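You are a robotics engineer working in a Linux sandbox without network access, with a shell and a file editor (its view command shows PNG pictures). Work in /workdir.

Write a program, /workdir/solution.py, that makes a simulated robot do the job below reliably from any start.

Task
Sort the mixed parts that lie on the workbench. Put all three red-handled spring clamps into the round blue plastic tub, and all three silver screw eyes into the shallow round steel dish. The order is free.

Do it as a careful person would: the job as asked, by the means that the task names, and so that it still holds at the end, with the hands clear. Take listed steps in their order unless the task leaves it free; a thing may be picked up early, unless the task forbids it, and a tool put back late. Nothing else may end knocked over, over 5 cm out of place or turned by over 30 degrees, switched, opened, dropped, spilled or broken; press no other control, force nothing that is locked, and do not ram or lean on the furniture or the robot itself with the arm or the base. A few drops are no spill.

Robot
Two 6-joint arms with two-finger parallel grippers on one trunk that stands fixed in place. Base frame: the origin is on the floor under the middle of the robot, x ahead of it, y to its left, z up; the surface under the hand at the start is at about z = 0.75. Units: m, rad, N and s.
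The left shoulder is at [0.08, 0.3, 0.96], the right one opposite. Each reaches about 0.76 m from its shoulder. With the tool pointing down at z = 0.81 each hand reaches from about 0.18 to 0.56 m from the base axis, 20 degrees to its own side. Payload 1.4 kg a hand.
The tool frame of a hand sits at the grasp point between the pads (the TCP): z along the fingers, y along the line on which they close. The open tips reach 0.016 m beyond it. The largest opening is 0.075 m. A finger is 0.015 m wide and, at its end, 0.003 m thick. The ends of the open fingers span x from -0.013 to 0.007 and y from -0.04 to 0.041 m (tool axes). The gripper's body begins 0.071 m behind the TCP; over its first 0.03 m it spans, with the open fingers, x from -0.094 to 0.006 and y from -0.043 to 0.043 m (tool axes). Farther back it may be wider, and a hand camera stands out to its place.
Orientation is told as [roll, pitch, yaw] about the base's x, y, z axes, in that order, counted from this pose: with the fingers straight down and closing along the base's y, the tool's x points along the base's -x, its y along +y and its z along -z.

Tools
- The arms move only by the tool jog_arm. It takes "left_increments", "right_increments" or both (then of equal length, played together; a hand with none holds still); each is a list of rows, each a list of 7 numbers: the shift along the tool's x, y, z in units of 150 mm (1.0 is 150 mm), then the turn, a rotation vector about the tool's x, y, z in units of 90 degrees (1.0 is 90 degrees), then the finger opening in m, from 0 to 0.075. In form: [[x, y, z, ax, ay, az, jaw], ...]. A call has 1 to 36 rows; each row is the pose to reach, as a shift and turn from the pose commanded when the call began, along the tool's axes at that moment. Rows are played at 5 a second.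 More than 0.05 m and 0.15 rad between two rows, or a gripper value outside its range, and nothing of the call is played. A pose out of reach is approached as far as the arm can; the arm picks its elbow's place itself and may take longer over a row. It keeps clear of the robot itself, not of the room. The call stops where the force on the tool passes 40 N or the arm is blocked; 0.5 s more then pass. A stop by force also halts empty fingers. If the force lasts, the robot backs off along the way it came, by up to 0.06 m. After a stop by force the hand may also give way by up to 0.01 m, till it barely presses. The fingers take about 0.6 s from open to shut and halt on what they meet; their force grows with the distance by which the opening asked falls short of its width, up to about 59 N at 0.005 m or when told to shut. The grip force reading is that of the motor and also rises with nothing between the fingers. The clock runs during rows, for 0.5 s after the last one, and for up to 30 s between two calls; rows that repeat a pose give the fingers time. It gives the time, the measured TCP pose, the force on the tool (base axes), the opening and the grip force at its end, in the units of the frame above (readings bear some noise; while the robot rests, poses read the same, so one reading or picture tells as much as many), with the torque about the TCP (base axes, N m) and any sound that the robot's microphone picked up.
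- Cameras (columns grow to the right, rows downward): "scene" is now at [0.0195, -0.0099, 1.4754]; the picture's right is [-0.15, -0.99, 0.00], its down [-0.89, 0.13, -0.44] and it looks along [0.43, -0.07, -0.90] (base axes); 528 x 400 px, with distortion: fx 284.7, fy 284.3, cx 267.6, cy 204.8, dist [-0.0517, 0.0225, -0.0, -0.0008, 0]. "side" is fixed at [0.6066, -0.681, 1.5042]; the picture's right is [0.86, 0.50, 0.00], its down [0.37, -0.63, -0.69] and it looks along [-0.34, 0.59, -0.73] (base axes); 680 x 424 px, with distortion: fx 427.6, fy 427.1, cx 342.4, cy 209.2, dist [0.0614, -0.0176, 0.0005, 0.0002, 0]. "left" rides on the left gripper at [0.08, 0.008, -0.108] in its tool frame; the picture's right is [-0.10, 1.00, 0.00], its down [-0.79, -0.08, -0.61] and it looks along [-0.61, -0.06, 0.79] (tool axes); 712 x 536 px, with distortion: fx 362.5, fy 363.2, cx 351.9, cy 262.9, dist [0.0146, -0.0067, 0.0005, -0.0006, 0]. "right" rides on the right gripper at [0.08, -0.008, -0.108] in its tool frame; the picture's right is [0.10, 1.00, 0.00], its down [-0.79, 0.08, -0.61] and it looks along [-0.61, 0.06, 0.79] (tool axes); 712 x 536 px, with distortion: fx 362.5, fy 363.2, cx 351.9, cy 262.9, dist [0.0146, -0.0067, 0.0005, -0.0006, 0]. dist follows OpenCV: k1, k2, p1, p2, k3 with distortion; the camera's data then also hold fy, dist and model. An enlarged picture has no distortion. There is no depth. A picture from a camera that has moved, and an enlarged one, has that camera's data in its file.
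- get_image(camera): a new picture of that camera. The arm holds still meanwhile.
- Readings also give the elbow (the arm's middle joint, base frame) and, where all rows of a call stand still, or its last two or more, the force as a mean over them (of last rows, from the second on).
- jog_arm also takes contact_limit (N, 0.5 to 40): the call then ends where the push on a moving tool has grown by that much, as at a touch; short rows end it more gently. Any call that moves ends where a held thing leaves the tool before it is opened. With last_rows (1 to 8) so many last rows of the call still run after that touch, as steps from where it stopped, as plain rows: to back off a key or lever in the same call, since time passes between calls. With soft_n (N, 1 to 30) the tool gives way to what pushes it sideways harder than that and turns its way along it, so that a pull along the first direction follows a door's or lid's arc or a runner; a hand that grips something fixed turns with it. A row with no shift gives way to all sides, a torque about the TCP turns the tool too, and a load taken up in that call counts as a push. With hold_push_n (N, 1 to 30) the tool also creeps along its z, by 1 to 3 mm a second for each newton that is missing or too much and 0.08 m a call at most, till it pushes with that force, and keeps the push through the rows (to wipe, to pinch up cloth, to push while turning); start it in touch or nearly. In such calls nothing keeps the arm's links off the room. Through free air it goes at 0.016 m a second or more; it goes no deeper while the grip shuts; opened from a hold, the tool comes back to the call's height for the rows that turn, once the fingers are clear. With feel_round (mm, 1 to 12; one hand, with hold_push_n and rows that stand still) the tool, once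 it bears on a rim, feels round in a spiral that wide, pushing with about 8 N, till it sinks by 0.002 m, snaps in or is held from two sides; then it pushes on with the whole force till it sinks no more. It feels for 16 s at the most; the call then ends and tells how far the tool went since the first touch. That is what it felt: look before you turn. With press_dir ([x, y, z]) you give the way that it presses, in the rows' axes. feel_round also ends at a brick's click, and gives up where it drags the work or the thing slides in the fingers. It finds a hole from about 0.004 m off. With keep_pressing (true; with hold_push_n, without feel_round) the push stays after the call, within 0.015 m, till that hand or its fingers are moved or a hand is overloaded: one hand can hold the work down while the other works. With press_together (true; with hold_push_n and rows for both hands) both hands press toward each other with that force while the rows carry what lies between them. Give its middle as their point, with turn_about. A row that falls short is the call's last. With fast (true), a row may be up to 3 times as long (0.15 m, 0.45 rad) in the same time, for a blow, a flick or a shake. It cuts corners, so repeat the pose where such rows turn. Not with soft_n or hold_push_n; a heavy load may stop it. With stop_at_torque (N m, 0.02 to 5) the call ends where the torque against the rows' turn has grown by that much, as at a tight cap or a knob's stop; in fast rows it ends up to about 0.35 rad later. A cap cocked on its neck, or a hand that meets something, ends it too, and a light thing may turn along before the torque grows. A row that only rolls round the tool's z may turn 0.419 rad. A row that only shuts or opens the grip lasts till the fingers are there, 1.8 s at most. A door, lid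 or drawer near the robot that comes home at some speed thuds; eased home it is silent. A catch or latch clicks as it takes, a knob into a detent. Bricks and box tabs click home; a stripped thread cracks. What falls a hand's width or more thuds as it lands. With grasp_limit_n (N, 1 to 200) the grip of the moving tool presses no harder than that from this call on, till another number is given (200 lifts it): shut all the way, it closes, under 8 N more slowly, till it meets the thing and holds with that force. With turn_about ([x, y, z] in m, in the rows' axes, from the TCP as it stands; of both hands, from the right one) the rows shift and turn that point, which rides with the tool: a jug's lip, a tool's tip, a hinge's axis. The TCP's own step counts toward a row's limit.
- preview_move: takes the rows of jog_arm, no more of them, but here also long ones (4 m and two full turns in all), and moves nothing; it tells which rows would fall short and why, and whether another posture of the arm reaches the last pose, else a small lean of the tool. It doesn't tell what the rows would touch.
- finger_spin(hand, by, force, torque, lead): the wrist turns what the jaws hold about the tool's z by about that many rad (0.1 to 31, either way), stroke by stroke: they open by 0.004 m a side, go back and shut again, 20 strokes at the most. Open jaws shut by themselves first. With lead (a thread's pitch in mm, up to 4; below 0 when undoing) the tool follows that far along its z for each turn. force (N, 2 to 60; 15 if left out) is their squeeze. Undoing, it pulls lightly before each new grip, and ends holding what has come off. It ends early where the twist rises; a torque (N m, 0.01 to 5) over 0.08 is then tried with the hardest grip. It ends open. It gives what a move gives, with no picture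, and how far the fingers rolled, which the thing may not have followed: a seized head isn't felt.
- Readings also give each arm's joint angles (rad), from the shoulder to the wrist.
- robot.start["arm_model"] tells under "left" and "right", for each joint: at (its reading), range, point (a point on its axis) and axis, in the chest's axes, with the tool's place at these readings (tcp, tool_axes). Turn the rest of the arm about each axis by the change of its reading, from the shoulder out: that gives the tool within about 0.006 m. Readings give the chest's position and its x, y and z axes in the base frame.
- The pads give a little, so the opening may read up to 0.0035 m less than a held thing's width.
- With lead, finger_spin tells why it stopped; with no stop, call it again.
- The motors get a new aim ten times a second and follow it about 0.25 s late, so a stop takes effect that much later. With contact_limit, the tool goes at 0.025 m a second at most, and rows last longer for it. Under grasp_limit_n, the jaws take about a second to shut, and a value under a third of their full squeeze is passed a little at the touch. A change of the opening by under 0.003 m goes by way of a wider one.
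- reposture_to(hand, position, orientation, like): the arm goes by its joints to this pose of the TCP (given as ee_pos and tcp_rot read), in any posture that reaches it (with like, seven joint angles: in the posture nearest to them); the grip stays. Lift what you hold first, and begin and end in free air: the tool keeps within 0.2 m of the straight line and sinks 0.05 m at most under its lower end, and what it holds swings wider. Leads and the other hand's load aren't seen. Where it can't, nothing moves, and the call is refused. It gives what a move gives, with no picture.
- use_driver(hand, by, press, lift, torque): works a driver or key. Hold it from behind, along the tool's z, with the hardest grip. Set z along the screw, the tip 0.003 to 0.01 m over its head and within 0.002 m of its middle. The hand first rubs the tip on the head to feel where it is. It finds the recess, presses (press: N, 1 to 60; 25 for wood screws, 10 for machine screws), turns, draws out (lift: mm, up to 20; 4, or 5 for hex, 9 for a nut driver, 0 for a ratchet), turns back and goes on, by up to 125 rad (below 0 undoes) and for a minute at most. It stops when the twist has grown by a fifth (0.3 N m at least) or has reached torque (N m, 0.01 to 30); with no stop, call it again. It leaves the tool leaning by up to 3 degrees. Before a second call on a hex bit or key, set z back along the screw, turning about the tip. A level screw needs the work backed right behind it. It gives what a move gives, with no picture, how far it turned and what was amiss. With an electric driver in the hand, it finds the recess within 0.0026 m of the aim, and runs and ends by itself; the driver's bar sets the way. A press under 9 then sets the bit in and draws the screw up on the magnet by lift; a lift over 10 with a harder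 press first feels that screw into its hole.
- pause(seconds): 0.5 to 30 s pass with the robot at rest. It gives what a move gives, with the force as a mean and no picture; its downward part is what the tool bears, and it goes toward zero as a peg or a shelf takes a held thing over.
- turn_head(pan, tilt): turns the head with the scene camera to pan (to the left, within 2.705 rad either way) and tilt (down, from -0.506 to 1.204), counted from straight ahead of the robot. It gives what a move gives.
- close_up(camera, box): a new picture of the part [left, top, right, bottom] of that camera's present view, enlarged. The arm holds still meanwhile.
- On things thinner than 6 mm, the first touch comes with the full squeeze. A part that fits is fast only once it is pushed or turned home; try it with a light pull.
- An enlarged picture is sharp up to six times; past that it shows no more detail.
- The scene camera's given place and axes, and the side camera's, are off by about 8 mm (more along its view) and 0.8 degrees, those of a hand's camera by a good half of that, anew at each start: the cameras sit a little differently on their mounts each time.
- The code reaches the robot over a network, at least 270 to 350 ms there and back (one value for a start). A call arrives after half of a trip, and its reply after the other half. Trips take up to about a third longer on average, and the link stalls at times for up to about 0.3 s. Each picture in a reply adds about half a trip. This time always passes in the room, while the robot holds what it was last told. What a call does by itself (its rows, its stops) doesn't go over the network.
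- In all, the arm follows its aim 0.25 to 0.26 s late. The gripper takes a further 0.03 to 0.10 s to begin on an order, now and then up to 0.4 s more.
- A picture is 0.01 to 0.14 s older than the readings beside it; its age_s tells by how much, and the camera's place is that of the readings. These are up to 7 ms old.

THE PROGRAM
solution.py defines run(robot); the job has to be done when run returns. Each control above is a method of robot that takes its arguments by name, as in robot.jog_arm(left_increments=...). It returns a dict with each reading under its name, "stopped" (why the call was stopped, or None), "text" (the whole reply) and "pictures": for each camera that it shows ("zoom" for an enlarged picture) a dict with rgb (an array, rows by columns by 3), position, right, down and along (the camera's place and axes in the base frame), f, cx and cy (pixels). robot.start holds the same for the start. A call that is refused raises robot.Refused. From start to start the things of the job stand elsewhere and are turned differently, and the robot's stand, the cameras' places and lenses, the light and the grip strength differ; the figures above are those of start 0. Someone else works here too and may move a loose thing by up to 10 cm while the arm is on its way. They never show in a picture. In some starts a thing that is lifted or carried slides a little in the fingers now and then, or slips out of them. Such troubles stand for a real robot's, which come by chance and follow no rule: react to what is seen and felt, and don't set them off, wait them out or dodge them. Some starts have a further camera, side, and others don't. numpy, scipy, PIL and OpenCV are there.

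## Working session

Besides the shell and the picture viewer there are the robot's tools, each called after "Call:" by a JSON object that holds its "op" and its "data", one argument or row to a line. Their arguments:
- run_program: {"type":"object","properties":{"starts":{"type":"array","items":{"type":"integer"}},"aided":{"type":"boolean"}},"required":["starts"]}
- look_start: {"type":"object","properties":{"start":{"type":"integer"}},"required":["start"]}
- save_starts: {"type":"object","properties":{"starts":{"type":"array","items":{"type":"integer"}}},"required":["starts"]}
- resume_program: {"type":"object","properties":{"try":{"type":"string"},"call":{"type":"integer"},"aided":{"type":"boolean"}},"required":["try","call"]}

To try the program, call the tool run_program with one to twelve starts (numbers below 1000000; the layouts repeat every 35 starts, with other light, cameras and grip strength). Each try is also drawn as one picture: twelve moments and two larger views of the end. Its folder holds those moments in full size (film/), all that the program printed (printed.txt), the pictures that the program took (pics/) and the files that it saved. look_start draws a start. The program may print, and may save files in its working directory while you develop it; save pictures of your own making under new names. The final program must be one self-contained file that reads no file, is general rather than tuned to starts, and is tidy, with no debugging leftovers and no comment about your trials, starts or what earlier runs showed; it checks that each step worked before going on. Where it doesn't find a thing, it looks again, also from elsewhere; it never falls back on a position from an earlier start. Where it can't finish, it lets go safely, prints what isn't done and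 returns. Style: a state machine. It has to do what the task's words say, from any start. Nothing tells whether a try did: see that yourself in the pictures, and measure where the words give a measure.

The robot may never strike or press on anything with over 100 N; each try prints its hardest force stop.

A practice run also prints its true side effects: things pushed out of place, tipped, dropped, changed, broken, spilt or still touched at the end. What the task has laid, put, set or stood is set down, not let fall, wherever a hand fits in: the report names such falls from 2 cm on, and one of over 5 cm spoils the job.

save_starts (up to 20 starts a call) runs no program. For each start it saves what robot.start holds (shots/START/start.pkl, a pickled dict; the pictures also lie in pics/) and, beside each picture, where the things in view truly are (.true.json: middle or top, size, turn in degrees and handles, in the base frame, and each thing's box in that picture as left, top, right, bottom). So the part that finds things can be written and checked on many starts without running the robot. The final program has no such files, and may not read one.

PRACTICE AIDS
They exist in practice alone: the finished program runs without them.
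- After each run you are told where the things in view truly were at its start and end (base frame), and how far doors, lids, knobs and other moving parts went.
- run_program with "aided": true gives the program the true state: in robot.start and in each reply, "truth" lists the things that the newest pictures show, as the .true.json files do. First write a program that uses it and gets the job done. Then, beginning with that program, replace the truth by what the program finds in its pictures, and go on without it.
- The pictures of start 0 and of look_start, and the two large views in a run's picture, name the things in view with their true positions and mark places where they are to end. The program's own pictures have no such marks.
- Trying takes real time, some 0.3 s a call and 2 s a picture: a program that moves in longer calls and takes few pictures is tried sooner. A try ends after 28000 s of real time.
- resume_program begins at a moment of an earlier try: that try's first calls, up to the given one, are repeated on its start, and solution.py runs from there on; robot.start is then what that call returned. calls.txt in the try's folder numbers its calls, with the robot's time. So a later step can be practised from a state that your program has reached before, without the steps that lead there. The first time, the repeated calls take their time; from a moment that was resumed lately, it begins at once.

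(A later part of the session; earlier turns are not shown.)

Call:
{"op": "run_program", "data": {
  "starts": [20,21,22,23,24,25,26,27,28,29,30,31],
  "aided": false
}}

```text
start 20: the program ran to its end; ended at 441 s after 240 calls; force stops 0; side effects: none; picture: runs/018_start20/film.png
truly, at the start (base frame, m): spring clamp middle [0.347, -0.153, 0.756], turned -172.0 degrees; nut tub middle [0.496, -0.129, 0.792], turned -30.0 degrees; spring clamp middle [0.502, -0.251, 0.756], turned -77.0 degrees; spring clamp middle [0.334, -0.357, 0.756], turned -72.0 degrees; screw eye middle [0.481, 0.364, 0.753], turned 76.0 degrees; steel parts dish middle [0.483, 0.054, 0.771], turned 2.0 degrees; screw eye middle [0.316, -0.057, 0.753], turned 79.0 degrees; screw eye middle [0.314, 0.1, 0.753], turned -75.0 degrees; clamp lever middle [0.344, -0.138, 0.756], turned to -0.0 degrees (shut 0.0, open 27.0); clamp lever middle [0.319, -0.363, 0.756], turned to -0.0 degrees (shut 0.0, open 27.0); clamp lever middle [0.487, -0.255, 0.756], turned to -0.0 degrees (shut 0.0, open 27.0)
truly, at the end (base frame, m): spring clamp middle [0.51, -0.126, 0.772], turned -157.0 degrees; nut tub middle [0.494, -0.124, 0.792], turned -29.0 degrees; spring clamp middle [0.491, -0.116, 0.784], turned 23.0 degrees; spring clamp middle [0.493, -0.114, 0.76], turned 16.0 degrees; screw eye middle [0.477, 0.058, 0.774], turned -29.0 degrees; steel parts dish middle [0.483, 0.054, 0.771], turned 2.0 degrees; screw eye middle [0.5, 0.048, 0.767], turned 38.0 degrees; screw eye middle [0.478, 0.076, 0.767], turned -137.0 degrees
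truly, parts that move: clamp lever turns from 0 (shut) to 27 (open) degrees: -0 at the start, -0 to -0 on the way, -0 at the end; clamp lever turns from 0 (shut) to 27 (open) degrees: -0 at the start, -0 to -0 on the way, -0 at the end; clamp lever turns from 0 (shut) to 27 (open) degrees: -0 at the start, -0 to -0 on the way, -0 at the end; clamp lever turns from 0 (shut) to 27 (open) degrees: -0 at the start, -0 to -0 on the way, -0 at the end; capture button slides from 0 (shut) to 2 (open) mm: -0 at the start, -0 to -0 on the way, -0 at the end; clamp lever turns from 0 (shut) to 27 (open) degrees: 26.4 at the start, 26.4 to 26.4 on the way, 26.4 at the end; clamp lever turns from 0 (shut) to 27 (open) degrees: 26.6 at the start, 26.6 to 26.6 on the way, 26.6 at the end; clamp lever turns from 0 (shut) to 27 (open) degrees: 26.6 at the start, 26.6 to 26.6 on the way, 26.6 at the end
screw eye 1 is in the dish
screw eye 2 is in the dish
spring clamp 1 is in the tub
spring clamp 2 is in the tub
screw eye 3 is in the dish
spring clamp 3 is in the tub
Done: the spring clamps are in the tub
Done: the screw eyes are in the dish

start 21: the program ran to its end; ended at 361 s after 195 calls; force stops 0; side effects: none; picture: runs/018_start21/film.png
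truly, at the start (base frame, m): spring clamp middle [0.272, -0.212, 0.756], turned 87.0 degrees; nut tub middle [0.452, -0.16, 0.792], turned 70.0 degrees; spring clamp middle [0.453, -0.402, 0.756], turned -96.0 degrees; spring clamp middle [0.311, -0.413, 0.756], turned -152.0 degrees; screw eye middle [0.416, 0.245, 0.753], turned -73.0 degrees; steel parts dish middle [0.439, 0.067, 0.771], turned -85.0 degrees; screw eye middle [0.299, -0.01, 0.753], turned -20.0 degrees; screw eye middle [0.33, 0.286, 0.753], turned 46.0 degrees; clamp lever middle [0.288, -0.212, 0.756], turned to -0.0 degrees (shut 0.0, open 27.0); clamp lever middle [0.302, -0.399, 0.756], turned to -0.0 degrees (shut 0.0, open 27.0); clamp tray middle [0.562, 0.36, 0.766], turned -90.0 degrees; clamp lever middle [0.437, -0.401, 0.756], turned to -0.0 degrees (shut 0.0, open 27.0); eye tray middle [0.562, 0.515, 0.766], turned -90.0 degrees
truly, at the end (base frame, m): spring clamp middle [0.454, -0.153, 0.76], turned 12.0 degrees; nut tub middle [0.457, -0.16, 0.792], turned 67.0 degrees; spring clamp middle [0.467, -0.161, 0.784], turned -164.0 degrees; spring clamp middle [0.472, -0.164, 0.772], turned -163.0 degrees; screw eye middle [0.435, 0.065, 0.772], turned -32.0 degrees; steel parts dish middle [0.439, 0.067, 0.771], turned -85.0 degrees; screw eye middle [0.446, 0.081, 0.767], turned -29.0 degrees; screw eye middle [0.428, 0.049, 0.767], turned -34.0 degrees
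truly, parts that move: clamp lever turns from 0 (shut) to 27 (open) degrees: -0 at the start, -0 to -0 on the way, -0 at the end; clamp lever turns from 0 (shut) to 27 (open) degrees: -0 at the start, -0 to -0 on the way, -0 at the end; clamp lever turns from 0 (shut) to 27 (open) degrees: -0 at the start, -0 to -0 on the way, -0 at the end; capture button slides from 0 (shut) to 2 (open) mm: -0 at the start, -0 to -0 on the way, -0 at the end; clamp lever turns from 0 (shut) to 27 (open) degrees: 26.5 at the start, 26.5 to 26.5 on the way, 26.5 at the end; clamp lever turns from 0 (shut) to 27 (open) degrees: 26.6 at the start, 26.6 to 26.6 on the way, 26.6 at the end; clamp lever turns from 0 (shut) to 27 (open) degrees: 26.6 at the start, 26.6 to 26.6 on the way, 26.6 at the end; clamp lever turns from 0 (shut) to 27 (open) degrees: 26.6 at the start, 26.6 to 26.6 on the way, 26.6 at the end
spring clamp 1 is in the tub
screw eye 1 is in the dish
spring clamp 2 is in the tub
screw eye 2 is in the dish
screw eye 3 is in the dish
spring clamp 3 is in the tub
Done: the spring clamps are in the tub
Done: the screw eyes are in the dish

start 22: the program ran to its end; ended at 435 s after 239 calls; force stops 0; side effects: none; picture: runs/018_start22/film.png
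truly, at the start (base frame, m): spring clamp middle [0.362, -0.171, 0.756], turned -9.0 degrees; nut tub middle [0.473, -0.149, 0.792], turned -77.0 degrees; spring clamp middle [0.556, -0.35, 0.756], turned 135.0 degrees; spring clamp middle [0.481, -0.273, 0.756], turned -27.0 degrees; screw eye middle [0.447, 0.394, 0.753], turned 140.0 degrees; steel parts dish middle [0.376, 0.04, 0.771], turned 156.0 degrees; screw eye middle [0.331, 0.2, 0.753], turned -94.0 degrees; screw eye middle [0.463, 0.29, 0.753], turned -61.0 degrees; clamp lever middle [0.36, -0.187, 0.756], turned to -0.0 degrees (shut 0.0, open 27.0); clamp lever middle [0.475, -0.288, 0.756], turned to -0.0 degrees (shut 0.0, open 27.0)
truly, at the end (base frame, m): spring clamp middle [0.476, -0.129, 0.756], turned 6.0 degrees; nut tub middle [0.469, -0.145, 0.792], turned -73.0 degrees; spring clamp middle [0.481, -0.158, 0.772], turned -173.0 degrees; spring clamp middle [0.468, -0.143, 0.76], turned 20.0 degrees; screw eye middle [0.358, 0.024, 0.767], turned 135.0 degrees; steel parts dish middle [0.376, 0.04, 0.771], turned 156.0 degrees; screw eye middle [0.399, 0.055, 0.767], turned 146.0 degrees; screw eye middle [0.372, 0.043, 0.767], turned -39.0 degrees
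truly, parts that move: clamp lever turns from 0 (shut) to 27 (open) degrees: -0 at the start, -0 to -0 on the way, -0 at the end; clamp lever turns from 0 (shut) to 27 (open) degrees: -0 at the start, -0 to -0 on the way, -0 at the end; clamp lever turns from 0 (shut) to 27 (open) degrees: -0 at the start, -0 to -0 on the way, -0 at the end; clamp lever turns from 0 (shut) to 27 (open) degrees: -0 at the start, -0 to -0 on the way, -0 at the end; capture button slides from 0 (shut) to 2 (open) mm: -0 at the start, -0 to -0 on the way, -0 at the end; clamp lever turns from 0 (shut) to 27 (open) degrees: 27 at the start, 27 to 27 on the way, 27 at the end; clamp lever turns from 0 (shut) to 27 (open) degrees: 27 at the start, 27 to 27 on the way, 27 at the end; clamp lever turns from 0 (shut) to 27 (open) degrees: 27 at the start, 27 to 27 on the way, 27 at the end
screw eye 1 is in the dish
screw eye 2 is in the dish
screw eye 3 is in the dish
spring clamp 1 is in the tub
spring clamp 2 is in the tub
spring clamp: the fingers didn't get a good hold
The tub isn't where it was a moment ago
spring clamp 3 is in the tub
Done: the spring clamps are in the tub
Done: the screw eyes are in the dish

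start 23: the program ran to its end; ended at 394 s after 209 calls; force stops 0; side effects: none; picture: runs/018_start23/film.png
truly, at the start (base frame, m): spring clamp middle [0.379, -0.26, 0.756], turned 94.0 degrees; nut tub middle [0.494, -0.293, 0.792], turned -89.0 degrees; spring clamp middle [0.521, -0.485, 0.756], turned 99.0 degrees; spring clamp middle [0.355, -0.366, 0.756], turned -65.0 degrees; screw eye middle [0.445, 0.218, 0.753], turned -34.0 degrees; steel parts dish middle [0.479, -0.028, 0.771], turned 19.0 degrees; screw eye middle [0.33, -0.038, 0.753], turned 98.0 degrees; screw eye middle [0.359, 0.125, 0.753], turned -100.0 degrees; clamp lever middle [0.341, -0.373, 0.756], turned to -0.0 degrees (shut 0.0, open 27.0); clamp lever middle [0.394, -0.258, 0.756], turned to -0.0 degrees (shut 0.0, open 27.0); clamp lever middle [0.536, -0.482, 0.756], turned to -0.0 degrees (shut 0.0, open 27.0); clamp tray middle [0.612, 0.31, 0.766], turned -90.0 degrees; eye tray middle [0.612, 0.465, 0.766], turned -90.0 degrees
truly, at the end (base frame, m): spring clamp middle [0.503, -0.284, 0.771], turned -6.0 degrees; nut tub middle [0.497, -0.292, 0.792], turned -89.0 degrees; spring clamp middle [0.51, -0.298, 0.784], turned 180.0 degrees; spring clamp middle [0.495, -0.285, 0.76], turned -6.0 degrees; screw eye middle [0.476, -0.032, 0.775], turned -39.0 degrees; steel parts dish middle [0.479, -0.028, 0.771], turned 19.0 degrees; screw eye middle [0.479, -0.002, 0.767], turned 149.0 degrees; screw eye middle [0.48, -0.036, 0.77], turned -158.0 degrees
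truly, parts that move: clamp lever turns from 0 (shut) to 27 (open) degrees: -0 at the start, -0 to -0 on the way, -0 at the end; clamp lever turns from 0 (shut) to 27 (open) degrees: -0 at the start, -0 to -0 on the way, -0 at the end; clamp lever turns from 0 (shut) to 27 (open) degrees: -0 at the start, -0 to -0 on the way, -0 at the end; clamp lever turns from 0 (shut) to 27 (open) degrees: -0 at the start, -0 to -0 on the way, -0 at the end; capture button slides from 0 (shut) to 2 (open) mm: -0 at the start, -0 to -0 on the way, -0 at the end; clamp lever turns from 0 (shut) to 27 (open) degrees: 15.5 at the start, 15.5 to 15.6 on the way, 15.6 at the end; clamp lever turns from 0 (shut) to 27 (open) degrees: 16.1 at the start, 16.1 to 16.1 on the way, 16.1 at the end; clamp lever turns from 0 (shut) to 27 (open) degrees: 20.7 at the start, 20.7 to 20.7 on the way, 20.7 at the end
screw eye 1 is in the dish
spring clamp 1 is in the tub
screw eye 2 is in the dish
screw eye 3 is in the dish
spring clamp 2 is in the tub
spring clamp 3 is in the tub
Done: the spring clamps are in the tub
Done: the screw eyes are in the dish

start 24: the program ran to its end; ended at 417 s after 224 calls; force stops 0; side effects: none; picture: runs/018_start24/film.png
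truly, at the start (base frame, m): spring clamp middle [0.444, -0.253, 0.756], turned 93.0 degrees; nut tub middle [0.523, -0.266, 0.792], turned -179.0 degrees; spring clamp middle [0.372, -0.445, 0.756], turned 140.0 degrees; spring clamp middle [0.316, -0.344, 0.756], turned 155.0 degrees; screw eye middle [0.441, 0.256, 0.753], turned 180.0 degrees; steel parts dish middle [0.468, -0.023, 0.771], turned -94.0 degrees; screw eye middle [0.333, -0.102, 0.753], turned 170.0 degrees; screw eye middle [0.396, 0.101, 0.753], turned -15.0 degrees; clamp lever middle [0.322, -0.329, 0.756], turned to -0.0 degrees (shut 0.0, open 27.0); clamp lever middle [0.459, -0.252, 0.756], turned to -0.0 degrees (shut 0.0, open 27.0); clamp lever middle [0.382, -0.432, 0.756], turned to -0.0 degrees (shut 0.0, open 27.0); clamp tray middle [0.612, 0.31, 0.766], turned -90.0 degrees; eye tray middle [0.612, 0.465, 0.766], turned -90.0 degrees
truly, at the end (base frame, m): spring clamp middle [0.547, -0.249, 0.784], turned 19.0 degrees; nut tub middle [0.534, -0.255, 0.792], turned -176.0 degrees; spring clamp middle [0.548, -0.261, 0.772], turned -172.0 degrees; spring clamp middle [0.545, -0.259, 0.76], turned -177.0 degrees; screw eye middle [0.478, -0.03, 0.77], turned 140.0 degrees; steel parts dish middle [0.468, -0.023, 0.771], turned -94.0 degrees; screw eye middle [0.451, 0.003, 0.767], turned -138.0 degrees; screw eye middle [0.448, -0.042, 0.769], turned -35.0 degrees
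truly, parts that move: clamp lever turns from 0 (shut) to 27 (open) degrees: -0 at the start, -0 to -0 on the way, -0 at the end; clamp lever turns from 0 (shut) to 27 (open) degrees: -0 at the start, -0 to -0 on the way, -0 at the end; clamp lever turns from 0 (shut) to 27 (open) degrees: -0 at the start, -0 to -0 on the way, -0 at the end; clamp lever turns from 0 (shut) to 27 (open) degrees: 27 at the start, 27 to 27 on the way, 27 at the end; clamp lever turns from 0 (shut) to 27 (open) degrees: 27 at the start, 27 to 27 on the way, 27 at the end; clamp lever turns from 0 (shut) to 27 (open) degrees: 27 at the start, 27 to 27 on the way, 27 at the end; capture button slides from 0 (shut) to 2 (open) mm: -0 at the start, -0 to -0 on the way, -0 at the end; clamp lever turns from 0 (shut) to 27 (open) degrees: 27 at the start, 27 to 27 on the way, 27 at the end
spring clamp 1 is in the tub
screw eye 1 is in the dish
spring clamp 2 is in the tub
screw eye 2 is in the dish
screw eye 3 is in the dish
spring clamp: the fingers didn't get a good hold
spring clamp 3 is in the tub
Done: the spring clamps are in the tub
Done: the screw eyes are in the dish

start 25: the program ran to its end; ended at 365 s after 199 calls; force stops 0; side effects: none; picture: runs/018_start25/film.png
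truly, at the start (base frame, m): spring clamp middle [0.326, -0.033, 0.756], turned 90.0 degrees; nut tub middle [0.421, -0.16, 0.792], turned 72.0 degrees; spring clamp middle [0.352, -0.338, 0.756], turned 150.0 degrees; spring clamp middle [0.398, -0.388, 0.756], turned 19.0 degrees; screw eye middle [0.368, 0.25, 0.753], turned -91.0 degrees; steel parts dish middle [0.446, 0.057, 0.771], turned 170.0 degrees; screw eye middle [0.273, -0.026, 0.753], turned 91.0 degrees; screw eye middle [0.296, 0.118, 0.753], turned -97.0 degrees; clamp lever middle [0.36, -0.324, 0.756], turned to -0.0 degrees (shut 0.0, open 27.0); clamp lever middle [0.342, -0.032, 0.756], turned to -0.0 degrees (shut 0.0, open 27.0); clamp lever middle [0.403, -0.403, 0.756], turned to -0.0 degrees (shut 0.0, open 27.0); clamp tray middle [0.562, 0.36, 0.766], turned -90.0 degrees; eye tray middle [0.562, 0.515, 0.766], turned -90.0 degrees
truly, at the end (base frame, m): spring clamp middle [0.425, -0.156, 0.76], turned 16.0 degrees; nut tub middle [0.427, -0.163, 0.792], turned 69.0 degrees; spring clamp middle [0.441, -0.168, 0.772], turned -165.0 degrees; spring clamp middle [0.427, -0.154, 0.784], turned 17.0 degrees; screw eye middle [0.445, 0.058, 0.774], turned 144.0 degrees; steel parts dish middle [0.446, 0.057, 0.771], turned 170.0 degrees; screw eye middle [0.454, 0.078, 0.767], turned 151.0 degrees; screw eye middle [0.466, 0.04, 0.77], turned -139.0 degrees
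truly, parts that move: clamp lever turns from 0 (shut) to 27 (open) degrees: -0 at the start, -0 to -0 on the way, -0 at the end; clamp lever turns from 0 (shut) to 27 (open) degrees: -0 at the start, -0 to -0 on the way, -0 at the end; clamp lever turns from 0 (shut) to 27 (open) degrees: -0 at the start, -0 to -0 on the way, -0 at the end; capture button slides from 0 (shut) to 2 (open) mm: -0 at the start, -0 to -0 on the way, -0 at the end; clamp lever turns from 0 (shut) to 27 (open) degrees: 11.5 at the start, 11.5 to 11.5 on the way, 11.5 at the end; clamp lever turns from 0 (shut) to 27 (open) degrees: 20.7 at the start, 20.7 to 20.7 on the way, 20.7 at the end; clamp lever turns from 0 (shut) to 27 (open) degrees: 21.2 at the start, 21.2 to 21.2 on the way, 21.2 at the end; clamp lever turns from 0 (shut) to 27 (open) degrees: 21.2 at the start, 21.2 to 21.2 on the way, 21.2 at the end
screw eye 1 is in the dish
screw eye 2 is in the dish
spring clamp 1 is in the tub
spring clamp 2 is in the tub
screw eye 3 is in the dish
spring clamp 3 is in the tub
Done: the spring clamps are in the tub
Done: the screw eyes are in the dish

start 26: the program ran to its end; ended at 463 s after 256 calls; force stops 0; side effects: none; picture: runs/018_start26/film.png
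truly, at the start (base frame, m): spring clamp middle [0.349, -0.171, 0.756], turned 32.0 degrees; nut tub middle [0.483, -0.137, 0.792], turned -169.0 degrees; spring clamp middle [0.472, -0.252, 0.756], turned 15.0 degrees; spring clamp middle [0.367, -0.273, 0.756], turned 155.0 degrees; screw eye middle [0.53, 0.202, 0.753], turned 107.0 degrees; steel parts dish middle [0.456, 0.036, 0.771], turned -89.0 degrees; screw eye middle [0.327, -0.017, 0.753], turned -86.0 degrees; screw eye middle [0.369, 0.232, 0.753], turned 105.0 degrees; clamp lever middle [0.358, -0.184, 0.756], turned to -0.0 degrees (shut 0.0, open 27.0); clamp lever middle [0.373, -0.258, 0.756], turned to -0.0 degrees (shut 0.0, open 27.0); clamp lever middle [0.477, -0.267, 0.756], turned to -0.0 degrees (shut 0.0, open 27.0)
truly, at the end (base frame, m): spring clamp middle [0.477, -0.129, 0.76], turned 22.0 degrees; nut tub middle [0.466, -0.141, 0.792], turned -169.0 degrees; spring clamp middle [0.478, -0.128, 0.772], turned 22.0 degrees; spring clamp middle [0.454, -0.14, 0.779], turned -122.0 degrees; screw eye middle [0.467, 0.033, 0.772], turned 149.0 degrees; steel parts dish middle [0.457, 0.035, 0.771], turned -91.0 degrees; screw eye middle [0.427, 0.054, 0.767], turned -128.0 degrees; screw eye middle [0.448, 0.02, 0.77], turned 146.0 degrees
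truly, parts that move: clamp lever turns from 0 (shut) to 27 (open) degrees: -0 at the start, -0 to -0 on the way, -0 at the end; clamp lever turns from 0 (shut) to 27 (open) degrees: -0 at the start, -0 to -0 on the way, -0 at the end; clamp lever turns from 0 (shut) to 27 (open) degrees: -0 at the start, -0 to -0 on the way, -0 at the end; clamp lever turns from 0 (shut) to 27 (open) degrees: -0 at the start, -0 to -0 on the way, -0 at the end; clamp lever turns from 0 (shut) to 27 (open) degrees: 27 at the start, 27 to 27 on the way, 27 at the end; clamp lever turns from 0 (shut) to 27 (open) degrees: 27 at the start, 27 to 27 on the way, 27 at the end; clamp lever turns from 0 (shut) to 27 (open) degrees: 27 at the start, 27 to 27 on the way, 27 at the end; clamp lever turns from 0 (shut) to 27 (open) degrees: 27 at the start, 27 to 27 on the way, 27 at the end
screw eye 1 is in the dish
spring clamp 1 is in the tub
screw eye 2 is in the dish
screw eye 3 is in the dish
spring clamp 2 is in the tub
The tub isn't where it was a moment ago
Trouble in LOWER: the hand fell short of its goal
spring clamp 3 is in the tub
Done: the spring clamps are in the tub
Done: the screw eyes are in the dish

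start 27: the program ran to its end; ended at 499 s after 273 calls; force stops 1, the hardest at 40 N; side effects: none; picture: runs/018_start27/film.png
truly, at the start (base frame, m): spring clamp middle [0.349, -0.158, 0.756], turned 126.0 degrees; nut tub middle [0.478, -0.109, 0.792], turned -105.0 degrees; spring clamp middle [0.482, -0.386, 0.756], turned 128.0 degrees; spring clamp middle [0.326, -0.248, 0.756], turned -149.0 degrees; screw eye middle [0.483, 0.372, 0.753], turned -83.0 degrees; steel parts dish middle [0.505, 0.122, 0.771], turned -88.0 degrees; screw eye middle [0.324, 0.051, 0.753], turned -125.0 degrees; screw eye middle [0.375, 0.313, 0.753], turned -144.0 degrees; clamp lever middle [0.362, -0.148, 0.756], turned to -0.0 degrees (shut 0.0, open 27.0); clamp lever middle [0.317, -0.235, 0.756], turned to -0.0 degrees (shut 0.0, open 27.0); clamp lever middle [0.494, -0.375, 0.756], turned to -0.0 degrees (shut 0.0, open 27.0)
truly, at the end (base frame, m): spring clamp middle [0.493, -0.101, 0.772], turned -155.0 degrees; nut tub middle [0.479, -0.099, 0.792], turned -98.0 degrees; spring clamp middle [0.459, -0.101, 0.78], turned 28.0 degrees; spring clamp middle [0.491, -0.104, 0.76], turned -155.0 degrees; screw eye middle [0.507, 0.119, 0.771], turned -22.0 degrees; steel parts dish middle [0.505, 0.122, 0.771], turned -88.0 degrees; screw eye middle [0.501, 0.149, 0.767], turned -136.0 degrees; screw eye middle [0.496, 0.1, 0.767], turned 156.0 degrees
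truly, parts that move: clamp lever turns from 0 (shut) to 27 (open) degrees: -0 at the start, -0 to -0 on the way, -0 at the end; clamp lever turns from 0 (shut) to 27 (open) degrees: -0 at the start, -0 to -0 on the way, -0 at the end; clamp lever turns from 0 (shut) to 27 (open) degrees: -0 at the start, -0 to -0 on the way, -0 at the end; capture button slides from 0 (shut) to 2 (open) mm: -0 at the start, -0 to -0 on the way, -0 at the end; clamp lever turns from 0 (shut) to 27 (open) degrees: -0 at the start, -0 to -0 on the way, -0 at the end; clamp lever turns from 0 (shut) to 27 (open) degrees: 27 at the start, 27 to 27 on the way, 27 at the end; clamp lever turns from 0 (shut) to 27 (open) degrees: 27 at the start, 27 to 27 on the way, 27 at the end; clamp lever turns from 0 (shut) to 27 (open) degrees: 27 at the start, 27 to 27 on the way, 27 at the end
spring clamp 1 is in the tub
screw eye 1 is in the dish
spring clamp 2 is in the tub
screw eye 2 is in the dish
screw eye 3 is in the dish
spring clamp: the fingers didn't get a good hold
Trouble in GRIP: stopped in row 1 (right hand): the force on the tool passed its limit at 40 N (the readings are from after the stop)
spring clamp: the try was broken off
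spring clamp: the fingers didn't get a good hold
spring clamp 3 is in the tub
Done: the spring clamps are in the tub
Done: the screw eyes are in the dish

start 28: the program ran to its end; ended at 388 s after 208 calls; force stops 0; side effects: none; picture: runs/018_start28/film.png
truly, at the start (base frame, m): spring clamp middle [0.308, -0.211, 0.756], turned -11.0 degrees; nut tub middle [0.455, -0.198, 0.792], turned -82.0 degrees; spring clamp middle [0.474, -0.39, 0.756], turned 12.0 degrees; spring clamp middle [0.278, -0.367, 0.756], turned -2.0 degrees; screw eye middle [0.372, 0.168, 0.753], turned -119.0 degrees; steel parts dish middle [0.409, -0.037, 0.771], turned 91.0 degrees; screw eye middle [0.277, -0.114, 0.753], turned 91.0 degrees; screw eye middle [0.264, 0.251, 0.753], turned -72.0 degrees; clamp lever middle [0.306, -0.226, 0.756], turned to -0.0 degrees (shut 0.0, open 27.0); clamp lever middle [0.278, -0.383, 0.756], turned to -0.0 degrees (shut 0.0, open 27.0); clamp tray middle [0.562, 0.31, 0.766], turned -90.0 degrees; clamp lever middle [0.479, -0.405, 0.756], turned to -0.0 degrees (shut 0.0, open 27.0); eye tray middle [0.562, 0.465, 0.766], turned -90.0 degrees
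truly, at the end (base frame, m): spring clamp middle [0.439, -0.189, 0.767], turned 40.0 degrees; nut tub middle [0.457, -0.196, 0.792], turned -82.0 degrees; spring clamp middle [0.446, -0.198, 0.768], turned 41.0 degrees; spring clamp middle [0.457, -0.187, 0.76], turned 9.0 degrees; screw eye middle [0.413, -0.033, 0.774], turned -137.0 degrees; steel parts dish middle [0.409, -0.037, 0.771], turned 91.0 degrees; screw eye middle [0.402, -0.05, 0.767], turned 140.0 degrees; screw eye middle [0.431, -0.03, 0.767], turned -35.0 degrees
truly, parts that move: clamp lever turns from 0 (shut) to 27 (open) degrees: -0 at the start, -0 to -0 on the way, -0 at the end; clamp lever turns from 0 (shut) to 27 (open) degrees: -0 at the start, -0 to -0 on the way, -0 at the end; clamp lever turns from 0 (shut) to 27 (open) degrees: -0 at the start, -0 to -0 on the way, -0 at the end; capture button slides from 0 (shut) to 2 (open) mm: -0 at the start, -0 to -0 on the way, -0 at the end; clamp lever turns from 0 (shut) to 27 (open) degrees: 26.2 at the start, 26.2 to 26.2 on the way, 26.2 at the end; clamp lever turns from 0 (shut) to 27 (open) degrees: 26.5 at the start, 26.5 to 26.5 on the way, 26.5 at the end; clamp lever turns from 0 (shut) to 27 (open) degrees: 26.7 at the start, 26.7 to 26.7 on the way, 26.7 at the end; clamp lever turns from 0 (shut) to 27 (open) degrees: 26.7 at the start, 26.7 to 26.7 on the way, 26.7 at the end
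screw eye 1 is in the dish
screw eye 2 is in the dish
spring clamp 1 is in the tub
screw eye 3 is in the dish
spring clamp 2 is in the tub
spring clamp 3 is in the tub
Done: the spring clamps are in the tub
Done: the screw eyes are in the dish

start 29: the program ran to its end; ended at 382 s after 200 calls; force stops 0; side effects: none; picture: runs/018_start29/film.png
truly, at the start (base frame, m): spring clamp middle [0.348, 0.013, 0.756], turned -141.0 degrees; nut tub middle [0.443, -0.095, 0.792], turned -80.0 degrees; spring clamp middle [0.353, -0.2, 0.756], turned -35.0 degrees; spring clamp middle [0.313, -0.121, 0.756], turned -150.0 degrees; screw eye middle [0.464, 0.277, 0.753], turned 21.0 degrees; steel parts dish middle [0.488, 0.08, 0.771], turned -171.0 degrees; screw eye middle [0.327, 0.148, 0.753], turned -77.0 degrees; screw eye middle [0.31, 0.299, 0.753], turned 82.0 degrees; clamp lever middle [0.345, -0.213, 0.756], turned to -0.0 degrees (shut 0.0, open 27.0); clamp lever middle [0.304, -0.108, 0.756], turned to -0.0 degrees (shut 0.0, open 27.0); clamp lever middle [0.337, 0.025, 0.756], turned to -0.0 degrees (shut 0.0, open 27.0); capture button middle [0.625, -0.57, 0.784], slid to -0.0 (shut 0.0, open 0.002)
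truly, at the end (base frame, m): spring clamp middle [0.456, -0.098, 0.76], turned -150.0 degrees; nut tub middle [0.446, -0.092, 0.792], turned -80.0 degrees; spring clamp middle [0.442, -0.081, 0.772], turned 33.0 degrees; spring clamp middle [0.463, -0.093, 0.782], turned -149.0 degrees; screw eye middle [0.487, 0.083, 0.772], turned -25.0 degrees; steel parts dish middle [0.488, 0.08, 0.771], turned -170.0 degrees; screw eye middle [0.481, 0.065, 0.767], turned -28.0 degrees; screw eye middle [0.498, 0.097, 0.767], turned -23.0 degrees
truly, parts that move: clamp lever turns from 0 (shut) to 27 (open) degrees: -0 at the start, -0 to -0 on the way, -0 at the end; clamp lever turns from 0 (shut) to 27 (open) degrees: -0 at the start, -0 to -0 on the way, -0 at the end; clamp lever turns from 0 (shut) to 27 (open) degrees: -0 at the start, -0 to -0 on the way, -0 at the end; capture button slides from 0 (shut) to 2 (open) mm: -0 at the start, -0 to -0 on the way, -0 at the end; clamp lever turns from 0 (shut) to 27 (open) degrees: -0 at the start, -0 to -0 on the way, -0 at the end; clamp lever turns from 0 (shut) to 27 (open) degrees: 27 at the start, 27 to 27 on the way, 27 at the end; clamp lever turns from 0 (shut) to 27 (open) degrees: 27 at the start, 27 to 27 on the way, 27 at the end; clamp lever turns from 0 (shut) to 27 (open) degrees: 27 at the start, 27 to 27 on the way, 27 at the end
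screw eye 1 is in the dish
screw eye 2 is in the dish
spring clamp 1 is in the tub
spring clamp 2 is in the tub
screw eye 3 is in the dish
spring clamp 3 is in the tub
Done: the spring clamps are in the tub
Done: the screw eyes are in the dish

start 30: the program ran to its end; ended at 380 s after 202 calls; force stops 0; side effects: none; picture: runs/018_start30/film.png
truly, at the start (base frame, m): spring clamp middle [0.366, -0.058, 0.756], turned -10.0 degrees; nut tub middle [0.384, -0.228, 0.792], turned -90.0 degrees; spring clamp middle [0.406, -0.369, 0.756], turned -37.0 degrees; spring clamp middle [0.282, -0.256, 0.756], turned 155.0 degrees; screw eye middle [0.356, 0.206, 0.753], turned 177.0 degrees; steel parts dish middle [0.335, 0.079, 0.771], turned 85.0 degrees; screw eye middle [0.271, -0.064, 0.753], turned -178.0 degrees; screw eye middle [0.334, 0.315, 0.753], turned -84.0 degrees; clamp lever middle [0.288, -0.241, 0.756], turned to -0.0 degrees (shut 0.0, open 27.0); clamp lever middle [0.364, -0.073, 0.756], turned to -0.0 degrees (shut 0.0, open 27.0); clamp lever middle [0.397, -0.382, 0.756], turned to -0.0 degrees (shut 0.0, open 27.0)
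truly, at the end (base frame, m): spring clamp middle [0.385, -0.219, 0.76], turned 6.0 degrees; nut tub middle [0.388, -0.228, 0.792], turned -92.0 degrees; spring clamp middle [0.386, -0.225, 0.772], turned 8.0 degrees; spring clamp middle [0.374, -0.236, 0.775], turned -137.0 degrees; screw eye middle [0.335, 0.075, 0.769], turned 142.0 degrees; steel parts dish middle [0.335, 0.079, 0.771], turned 85.0 degrees; screw eye middle [0.347, 0.091, 0.767], turned 146.0 degrees; screw eye middle [0.324, 0.054, 0.767], turned -39.0 degrees; clamp lever middle [0.362, -0.225, 0.776], turned to -0.0 degrees (shut 0.0, open 27.0)
truly, parts that move: clamp lever turns from 0 (shut) to 27 (open) degrees: -0 at the start, -0 to -0 on the way, -0 at the end; clamp lever turns from 0 (shut) to 27 (open) degrees: -0 at the start, -0 to -0 on the way, -0 at the end; clamp lever turns from 0 (shut) to 27 (open) degrees: -0 at the start, -0 to -0 on the way, -0 at the end; capture button slides from 0 (shut) to 2 (open) mm: -0 at the start, -0 to -0 on the way, -0 at the end; clamp lever turns from 0 (shut) to 27 (open) degrees: 21 at the start, 21 to 21 on the way, 21 at the end; clamp lever turns from 0 (shut) to 27 (open) degrees: 22 at the start, 22 to 22 on the way, 22 at the end; clamp lever turns from 0 (shut) to 27 (open) degrees: 22.8 at the start, 22.8 to 22.8 on the way, 22.8 at the end; clamp lever turns from 0 (shut) to 27 (open) degrees: 22.8 at the start, 22.8 to 22.8 on the way, 22.8 at the end
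screw eye 1 is in the dish
screw eye 2 is in the dish
screw eye 3 is in the dish
spring clamp 1 is in the tub
spring clamp 2 is in the tub
spring clamp 3 is in the tub
Done: the spring clamps are in the tub
Done: the screw eyes are in the dish

start 31: the program ran to its end; ended at 380 s after 213 calls; force stops 0; side effects: none; picture: runs/018_start31/film.png
truly, at the start (base frame, m): spring clamp middle [0.364, -0.235, 0.756], turned 167.0 degrees; nut tub middle [0.51, -0.18, 0.792], turned 19.0 degrees; spring clamp middle [0.558, -0.363, 0.756], turned -61.0 degrees; spring clamp middle [0.462, -0.306, 0.756], turned 48.0 degrees; screw eye middle [0.479, 0.219, 0.753], turned -76.0 degrees; steel parts dish middle [0.499, -0.001, 0.771], turned -83.0 degrees; screw eye middle [0.355, -0.029, 0.753], turned -111.0 degrees; screw eye middle [0.398, 0.24, 0.753], turned -112.0 degrees; clamp lever middle [0.367, -0.22, 0.756], turned to -0.0 degrees (shut 0.0, open 27.0); clamp lever middle [0.475, -0.316, 0.756], turned to -0.0 degrees (shut 0.0, open 27.0); clamp lever middle [0.544, -0.372, 0.756], turned to -0.0 degrees (shut 0.0, open 27.0)
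truly, at the end (base frame, m): spring clamp middle [0.525, -0.179, 0.76], turned -167.0 degrees; nut tub middle [0.513, -0.176, 0.792], turned 21.0 degrees; spring clamp middle [0.506, -0.165, 0.78], turned 7.0 degrees; spring clamp middle [0.513, -0.156, 0.771], turned 2.0 degrees; screw eye middle [0.498, -0.002, 0.771], turned -34.0 degrees; steel parts dish middle [0.499, -0.001, 0.771], turned -83.0 degrees; screw eye middle [0.486, 0.018, 0.767], turned -145.0 degrees; screw eye middle [0.489, -0.019, 0.771], turned 145.0 degrees
truly, parts that move: clamp lever turns from 0 (shut) to 27 (open) degrees: -0 at the start, -0 to -0 on the way, -0 at the end; clamp lever turns from 0 (shut) to 27 (open) degrees: -0 at the start, -0 to -0 on the way, -0 at the end; clamp lever turns from 0 (shut) to 27 (open) degrees: -0 at the start, -0 to -0 on the way, -0 at the end; clamp lever turns from 0 (shut) to 27 (open) degrees: -0 at the start, -0 to -0 on the way, -0 at the end; clamp lever turns from 0 (shut) to 27 (open) degrees: 26.5 at the start, 26.5 to 26.5 on the way, 26.5 at the end; clamp lever turns from 0 (shut) to 27 (open) degrees: 26.8 at the start, 26.8 to 26.8 on the way, 26.8 at the end; clamp lever turns from 0 (shut) to 27 (open) degrees: 26.6 at the start, 26.6 to 26.6 on the way, 26.6 at the end; clamp lever turns from 0 (shut) to 27 (open) degrees: 26.7 at the start, 26.7 to 26.7 on the way, 26.7 at the end
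screw eye 1 is in the dish
spring clamp 1 is in the tub
screw eye 2 is in the dish
screw eye 3 is in the dish
spring clamp 2 is in the tub
spring clamp 3 is in the tub
Done: the spring clamps are in the tub
Done: the screw eyes are in the dish
```

```bash
cd /workdir; ls runs/018_start22/pics | tr '\n' ' '; cat dev/mont.py
```

```text
000_left.json 000_left.png 000_right.json 000_right.png 000_scene.json 000_scene.png 000_side.json 000_side.png 002_scene.json 002_scene.png 008_zoom.json 008_zoom.png 009_zoom.json 009_zoom.png 010_zoom.json 010_zoom.png 015_left.json 015_left.png 018_left.json 018_left.png 020_left.json 020_left.png 024_left.json 024_left.png 030_left.json 030_left.png 032_left.json 032_left.png 035_left.json 035_left.png 044_left.json 044_left.png 048_zoom.json 048_zoom.png 049_zoom.json 049_zoom.png 050_zoom.json 050_zoom.png 055_left.json 055_left.png 057_left.json 057_left.png 060_left.json 060_left.png 064_left.json 064_left.png 069_left.json 069_left.png 071_left.json 071_left.png 074_left.json 074_left.png 083_left.json 083_left.png 086_zoom.json 086_zoom.png 087_zoom.json 087_zoom.png 088_zoom.json 088_zoom.png 093_left.json 093_left.png 095_left.json 095_left.png 098_left.json 098_left.png 101_left.json 101_left.png 106_left.json 106_left.png 109_left.json 109_left.png 111_left.json 111_left.png 119_left.json 119_left.png 123_zoom.json 123_zoom.png 124_zoom.json 124_zoom.png 125_zoom.json 125_zoom.png 130_right.json 130_right.png 132_right.json 132_right.png 134_right.json 134_right.png 138_right.json 138_right.png 142_right.json 142_right.png 144_right.json 144_right.png 147_right.json 147_right.png 154_right.json 154_right.png 158_zoom.json 158_zoom.png 159_zoom.json 159_zoom.png 160_zoom.json 160_zoom.png 165_right.json 165_right.png 167_right.json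 167_right.png 169_right.json 169_right.png 173_right.json 173_right.png 177_right.json 177_right.png 182_right.json 182_right.png 184_right.json 184_right.png 186_right.json 186_right.png 194_right.json 194_right.png 197_zoom.json 197_zoom.png 198_zoom.json 198_zoom.png 199_zoom.json 199_zoom.png 203_right.json 203_right.png 206_right.json 206_right.png 208_right.json 208_right.png 211_right.json 211_right.png 216_right.json 216_right.png 220_right.json 220_right.png 229_zoom.json 229_zoom.png 230_zoom.json 230_zoom.png 231_zoom.json 231_zoom.png 236_right.json 236_right.png 238_right.json 238_right.png 240_right.json 240_right.png 243_right.json 243_right.png 248_right.json 248_right.png 252_right.json 252_right.png 254_right.json 254_right.png 256_right.json 256_right.png 259_right.json 259_right.png 261_right.json 261_right.png 263_right.json 263_right.png 271_right.json 271_right.png 274_zoom.json 274_zoom.png 275_zoom.json 275_zoom.png 276_zoom.json 276_zoom.png import cv2, numpy as np, sys
def mont(ims, cols, w=None):
    if w: ims=[cv2.resize(i,(w,int(i.shape[0]*w/i.shape[1])),interpolation=cv2.INTER_AREA if i.shape[1]>w else cv2.INTER_CUBIC) for i in ims]
    H=max(i.shape[0] for i in ims); W=max(i.shape[1] for i in ims)
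    rows=(len(ims)+cols-1)//cols
    o=np.zeros((rows*H,cols*W,3),np.uint8)
    for k,i in enumerate(ims):
        if i.ndim==2: i=cv2.cvtColor(i,cv2.COLOR_GRAY2BGR)
        o[(k//cols)*H:(k//cols)*H+i.shape[0],(k%cols)*W:(k%cols)*W+i.shape[1]]=i
    return o
if __name__=='__main__':
    out=sys.argv[1]; cols=int(sys.argv[2]); w=int(sys.argv[3])
    ims=[]
    for f in sys.argv[4:]:
        i=cv2.imread(f)
        if w: i=cv2.resize(i,(w,int(i.shape[0]*w/i.shape[1])),interpolation=cv2.INTER_AREA if i.shape[1]>w else cv2.INTER_CUBIC)
        cv2.putText(i,f[-34:],(4,14),0,0.45,(0,255,255),1)
        ims.append(i)
    cv2.imwrite(out,mont(ims,cols))
```

View /workdir/runs/018_start22/film.png

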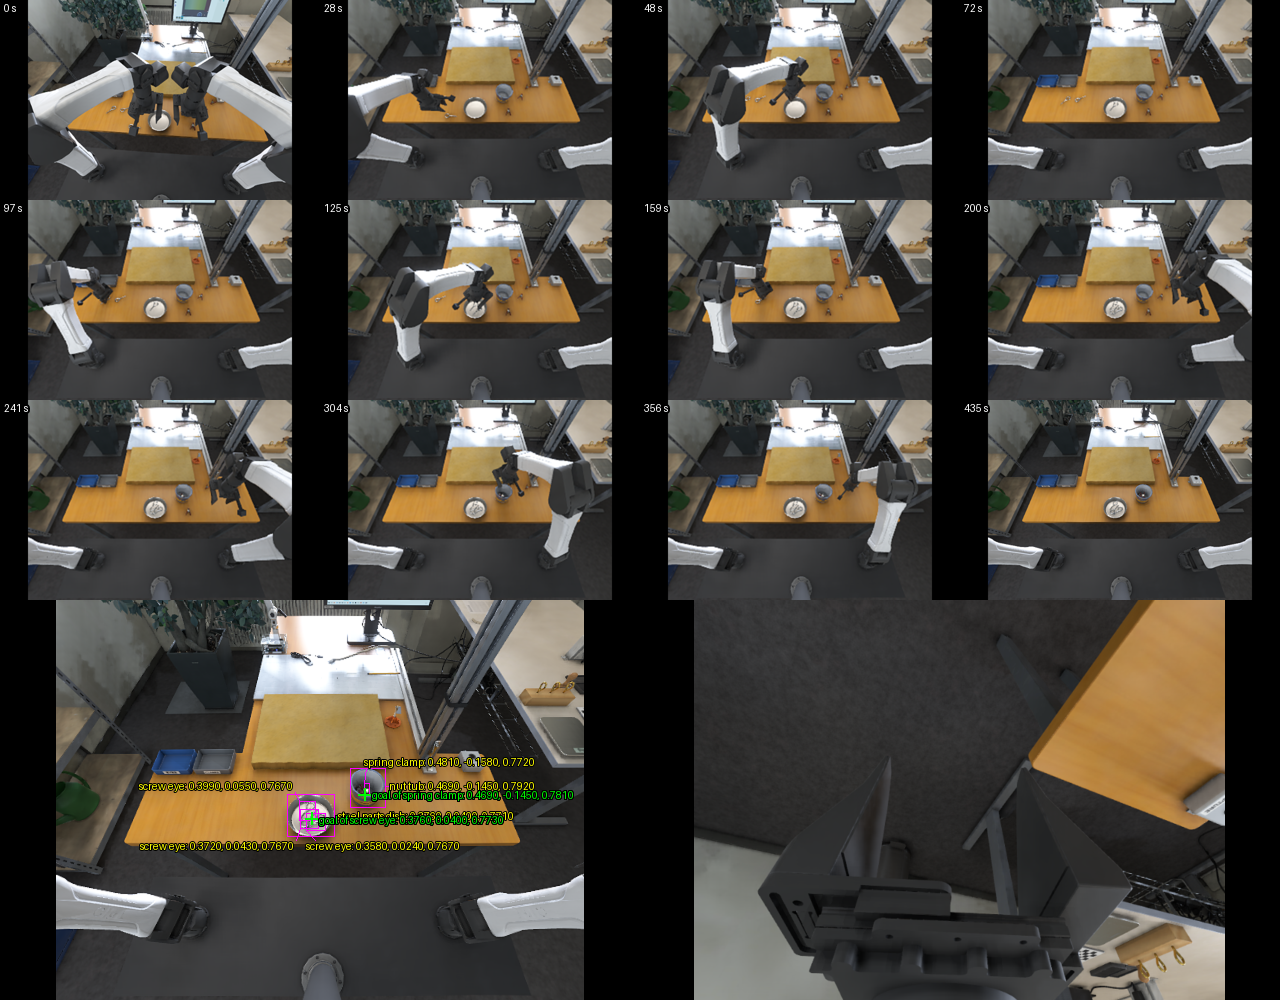

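```bash
cd /workdir; rm -f dev/m1.png; P=runs/018_start22/pics; python3 dev/mont.py dev/m1.png 3 470 $P/154_right.png $P/186_right.png $P/194_right.png $P/211_right.png $P/220_right.png $P/243_right.png $P/256_right.png $P/263_right.png $P/271_right.png; ls dev/m1.png
```

```text
dev/m1.png
```

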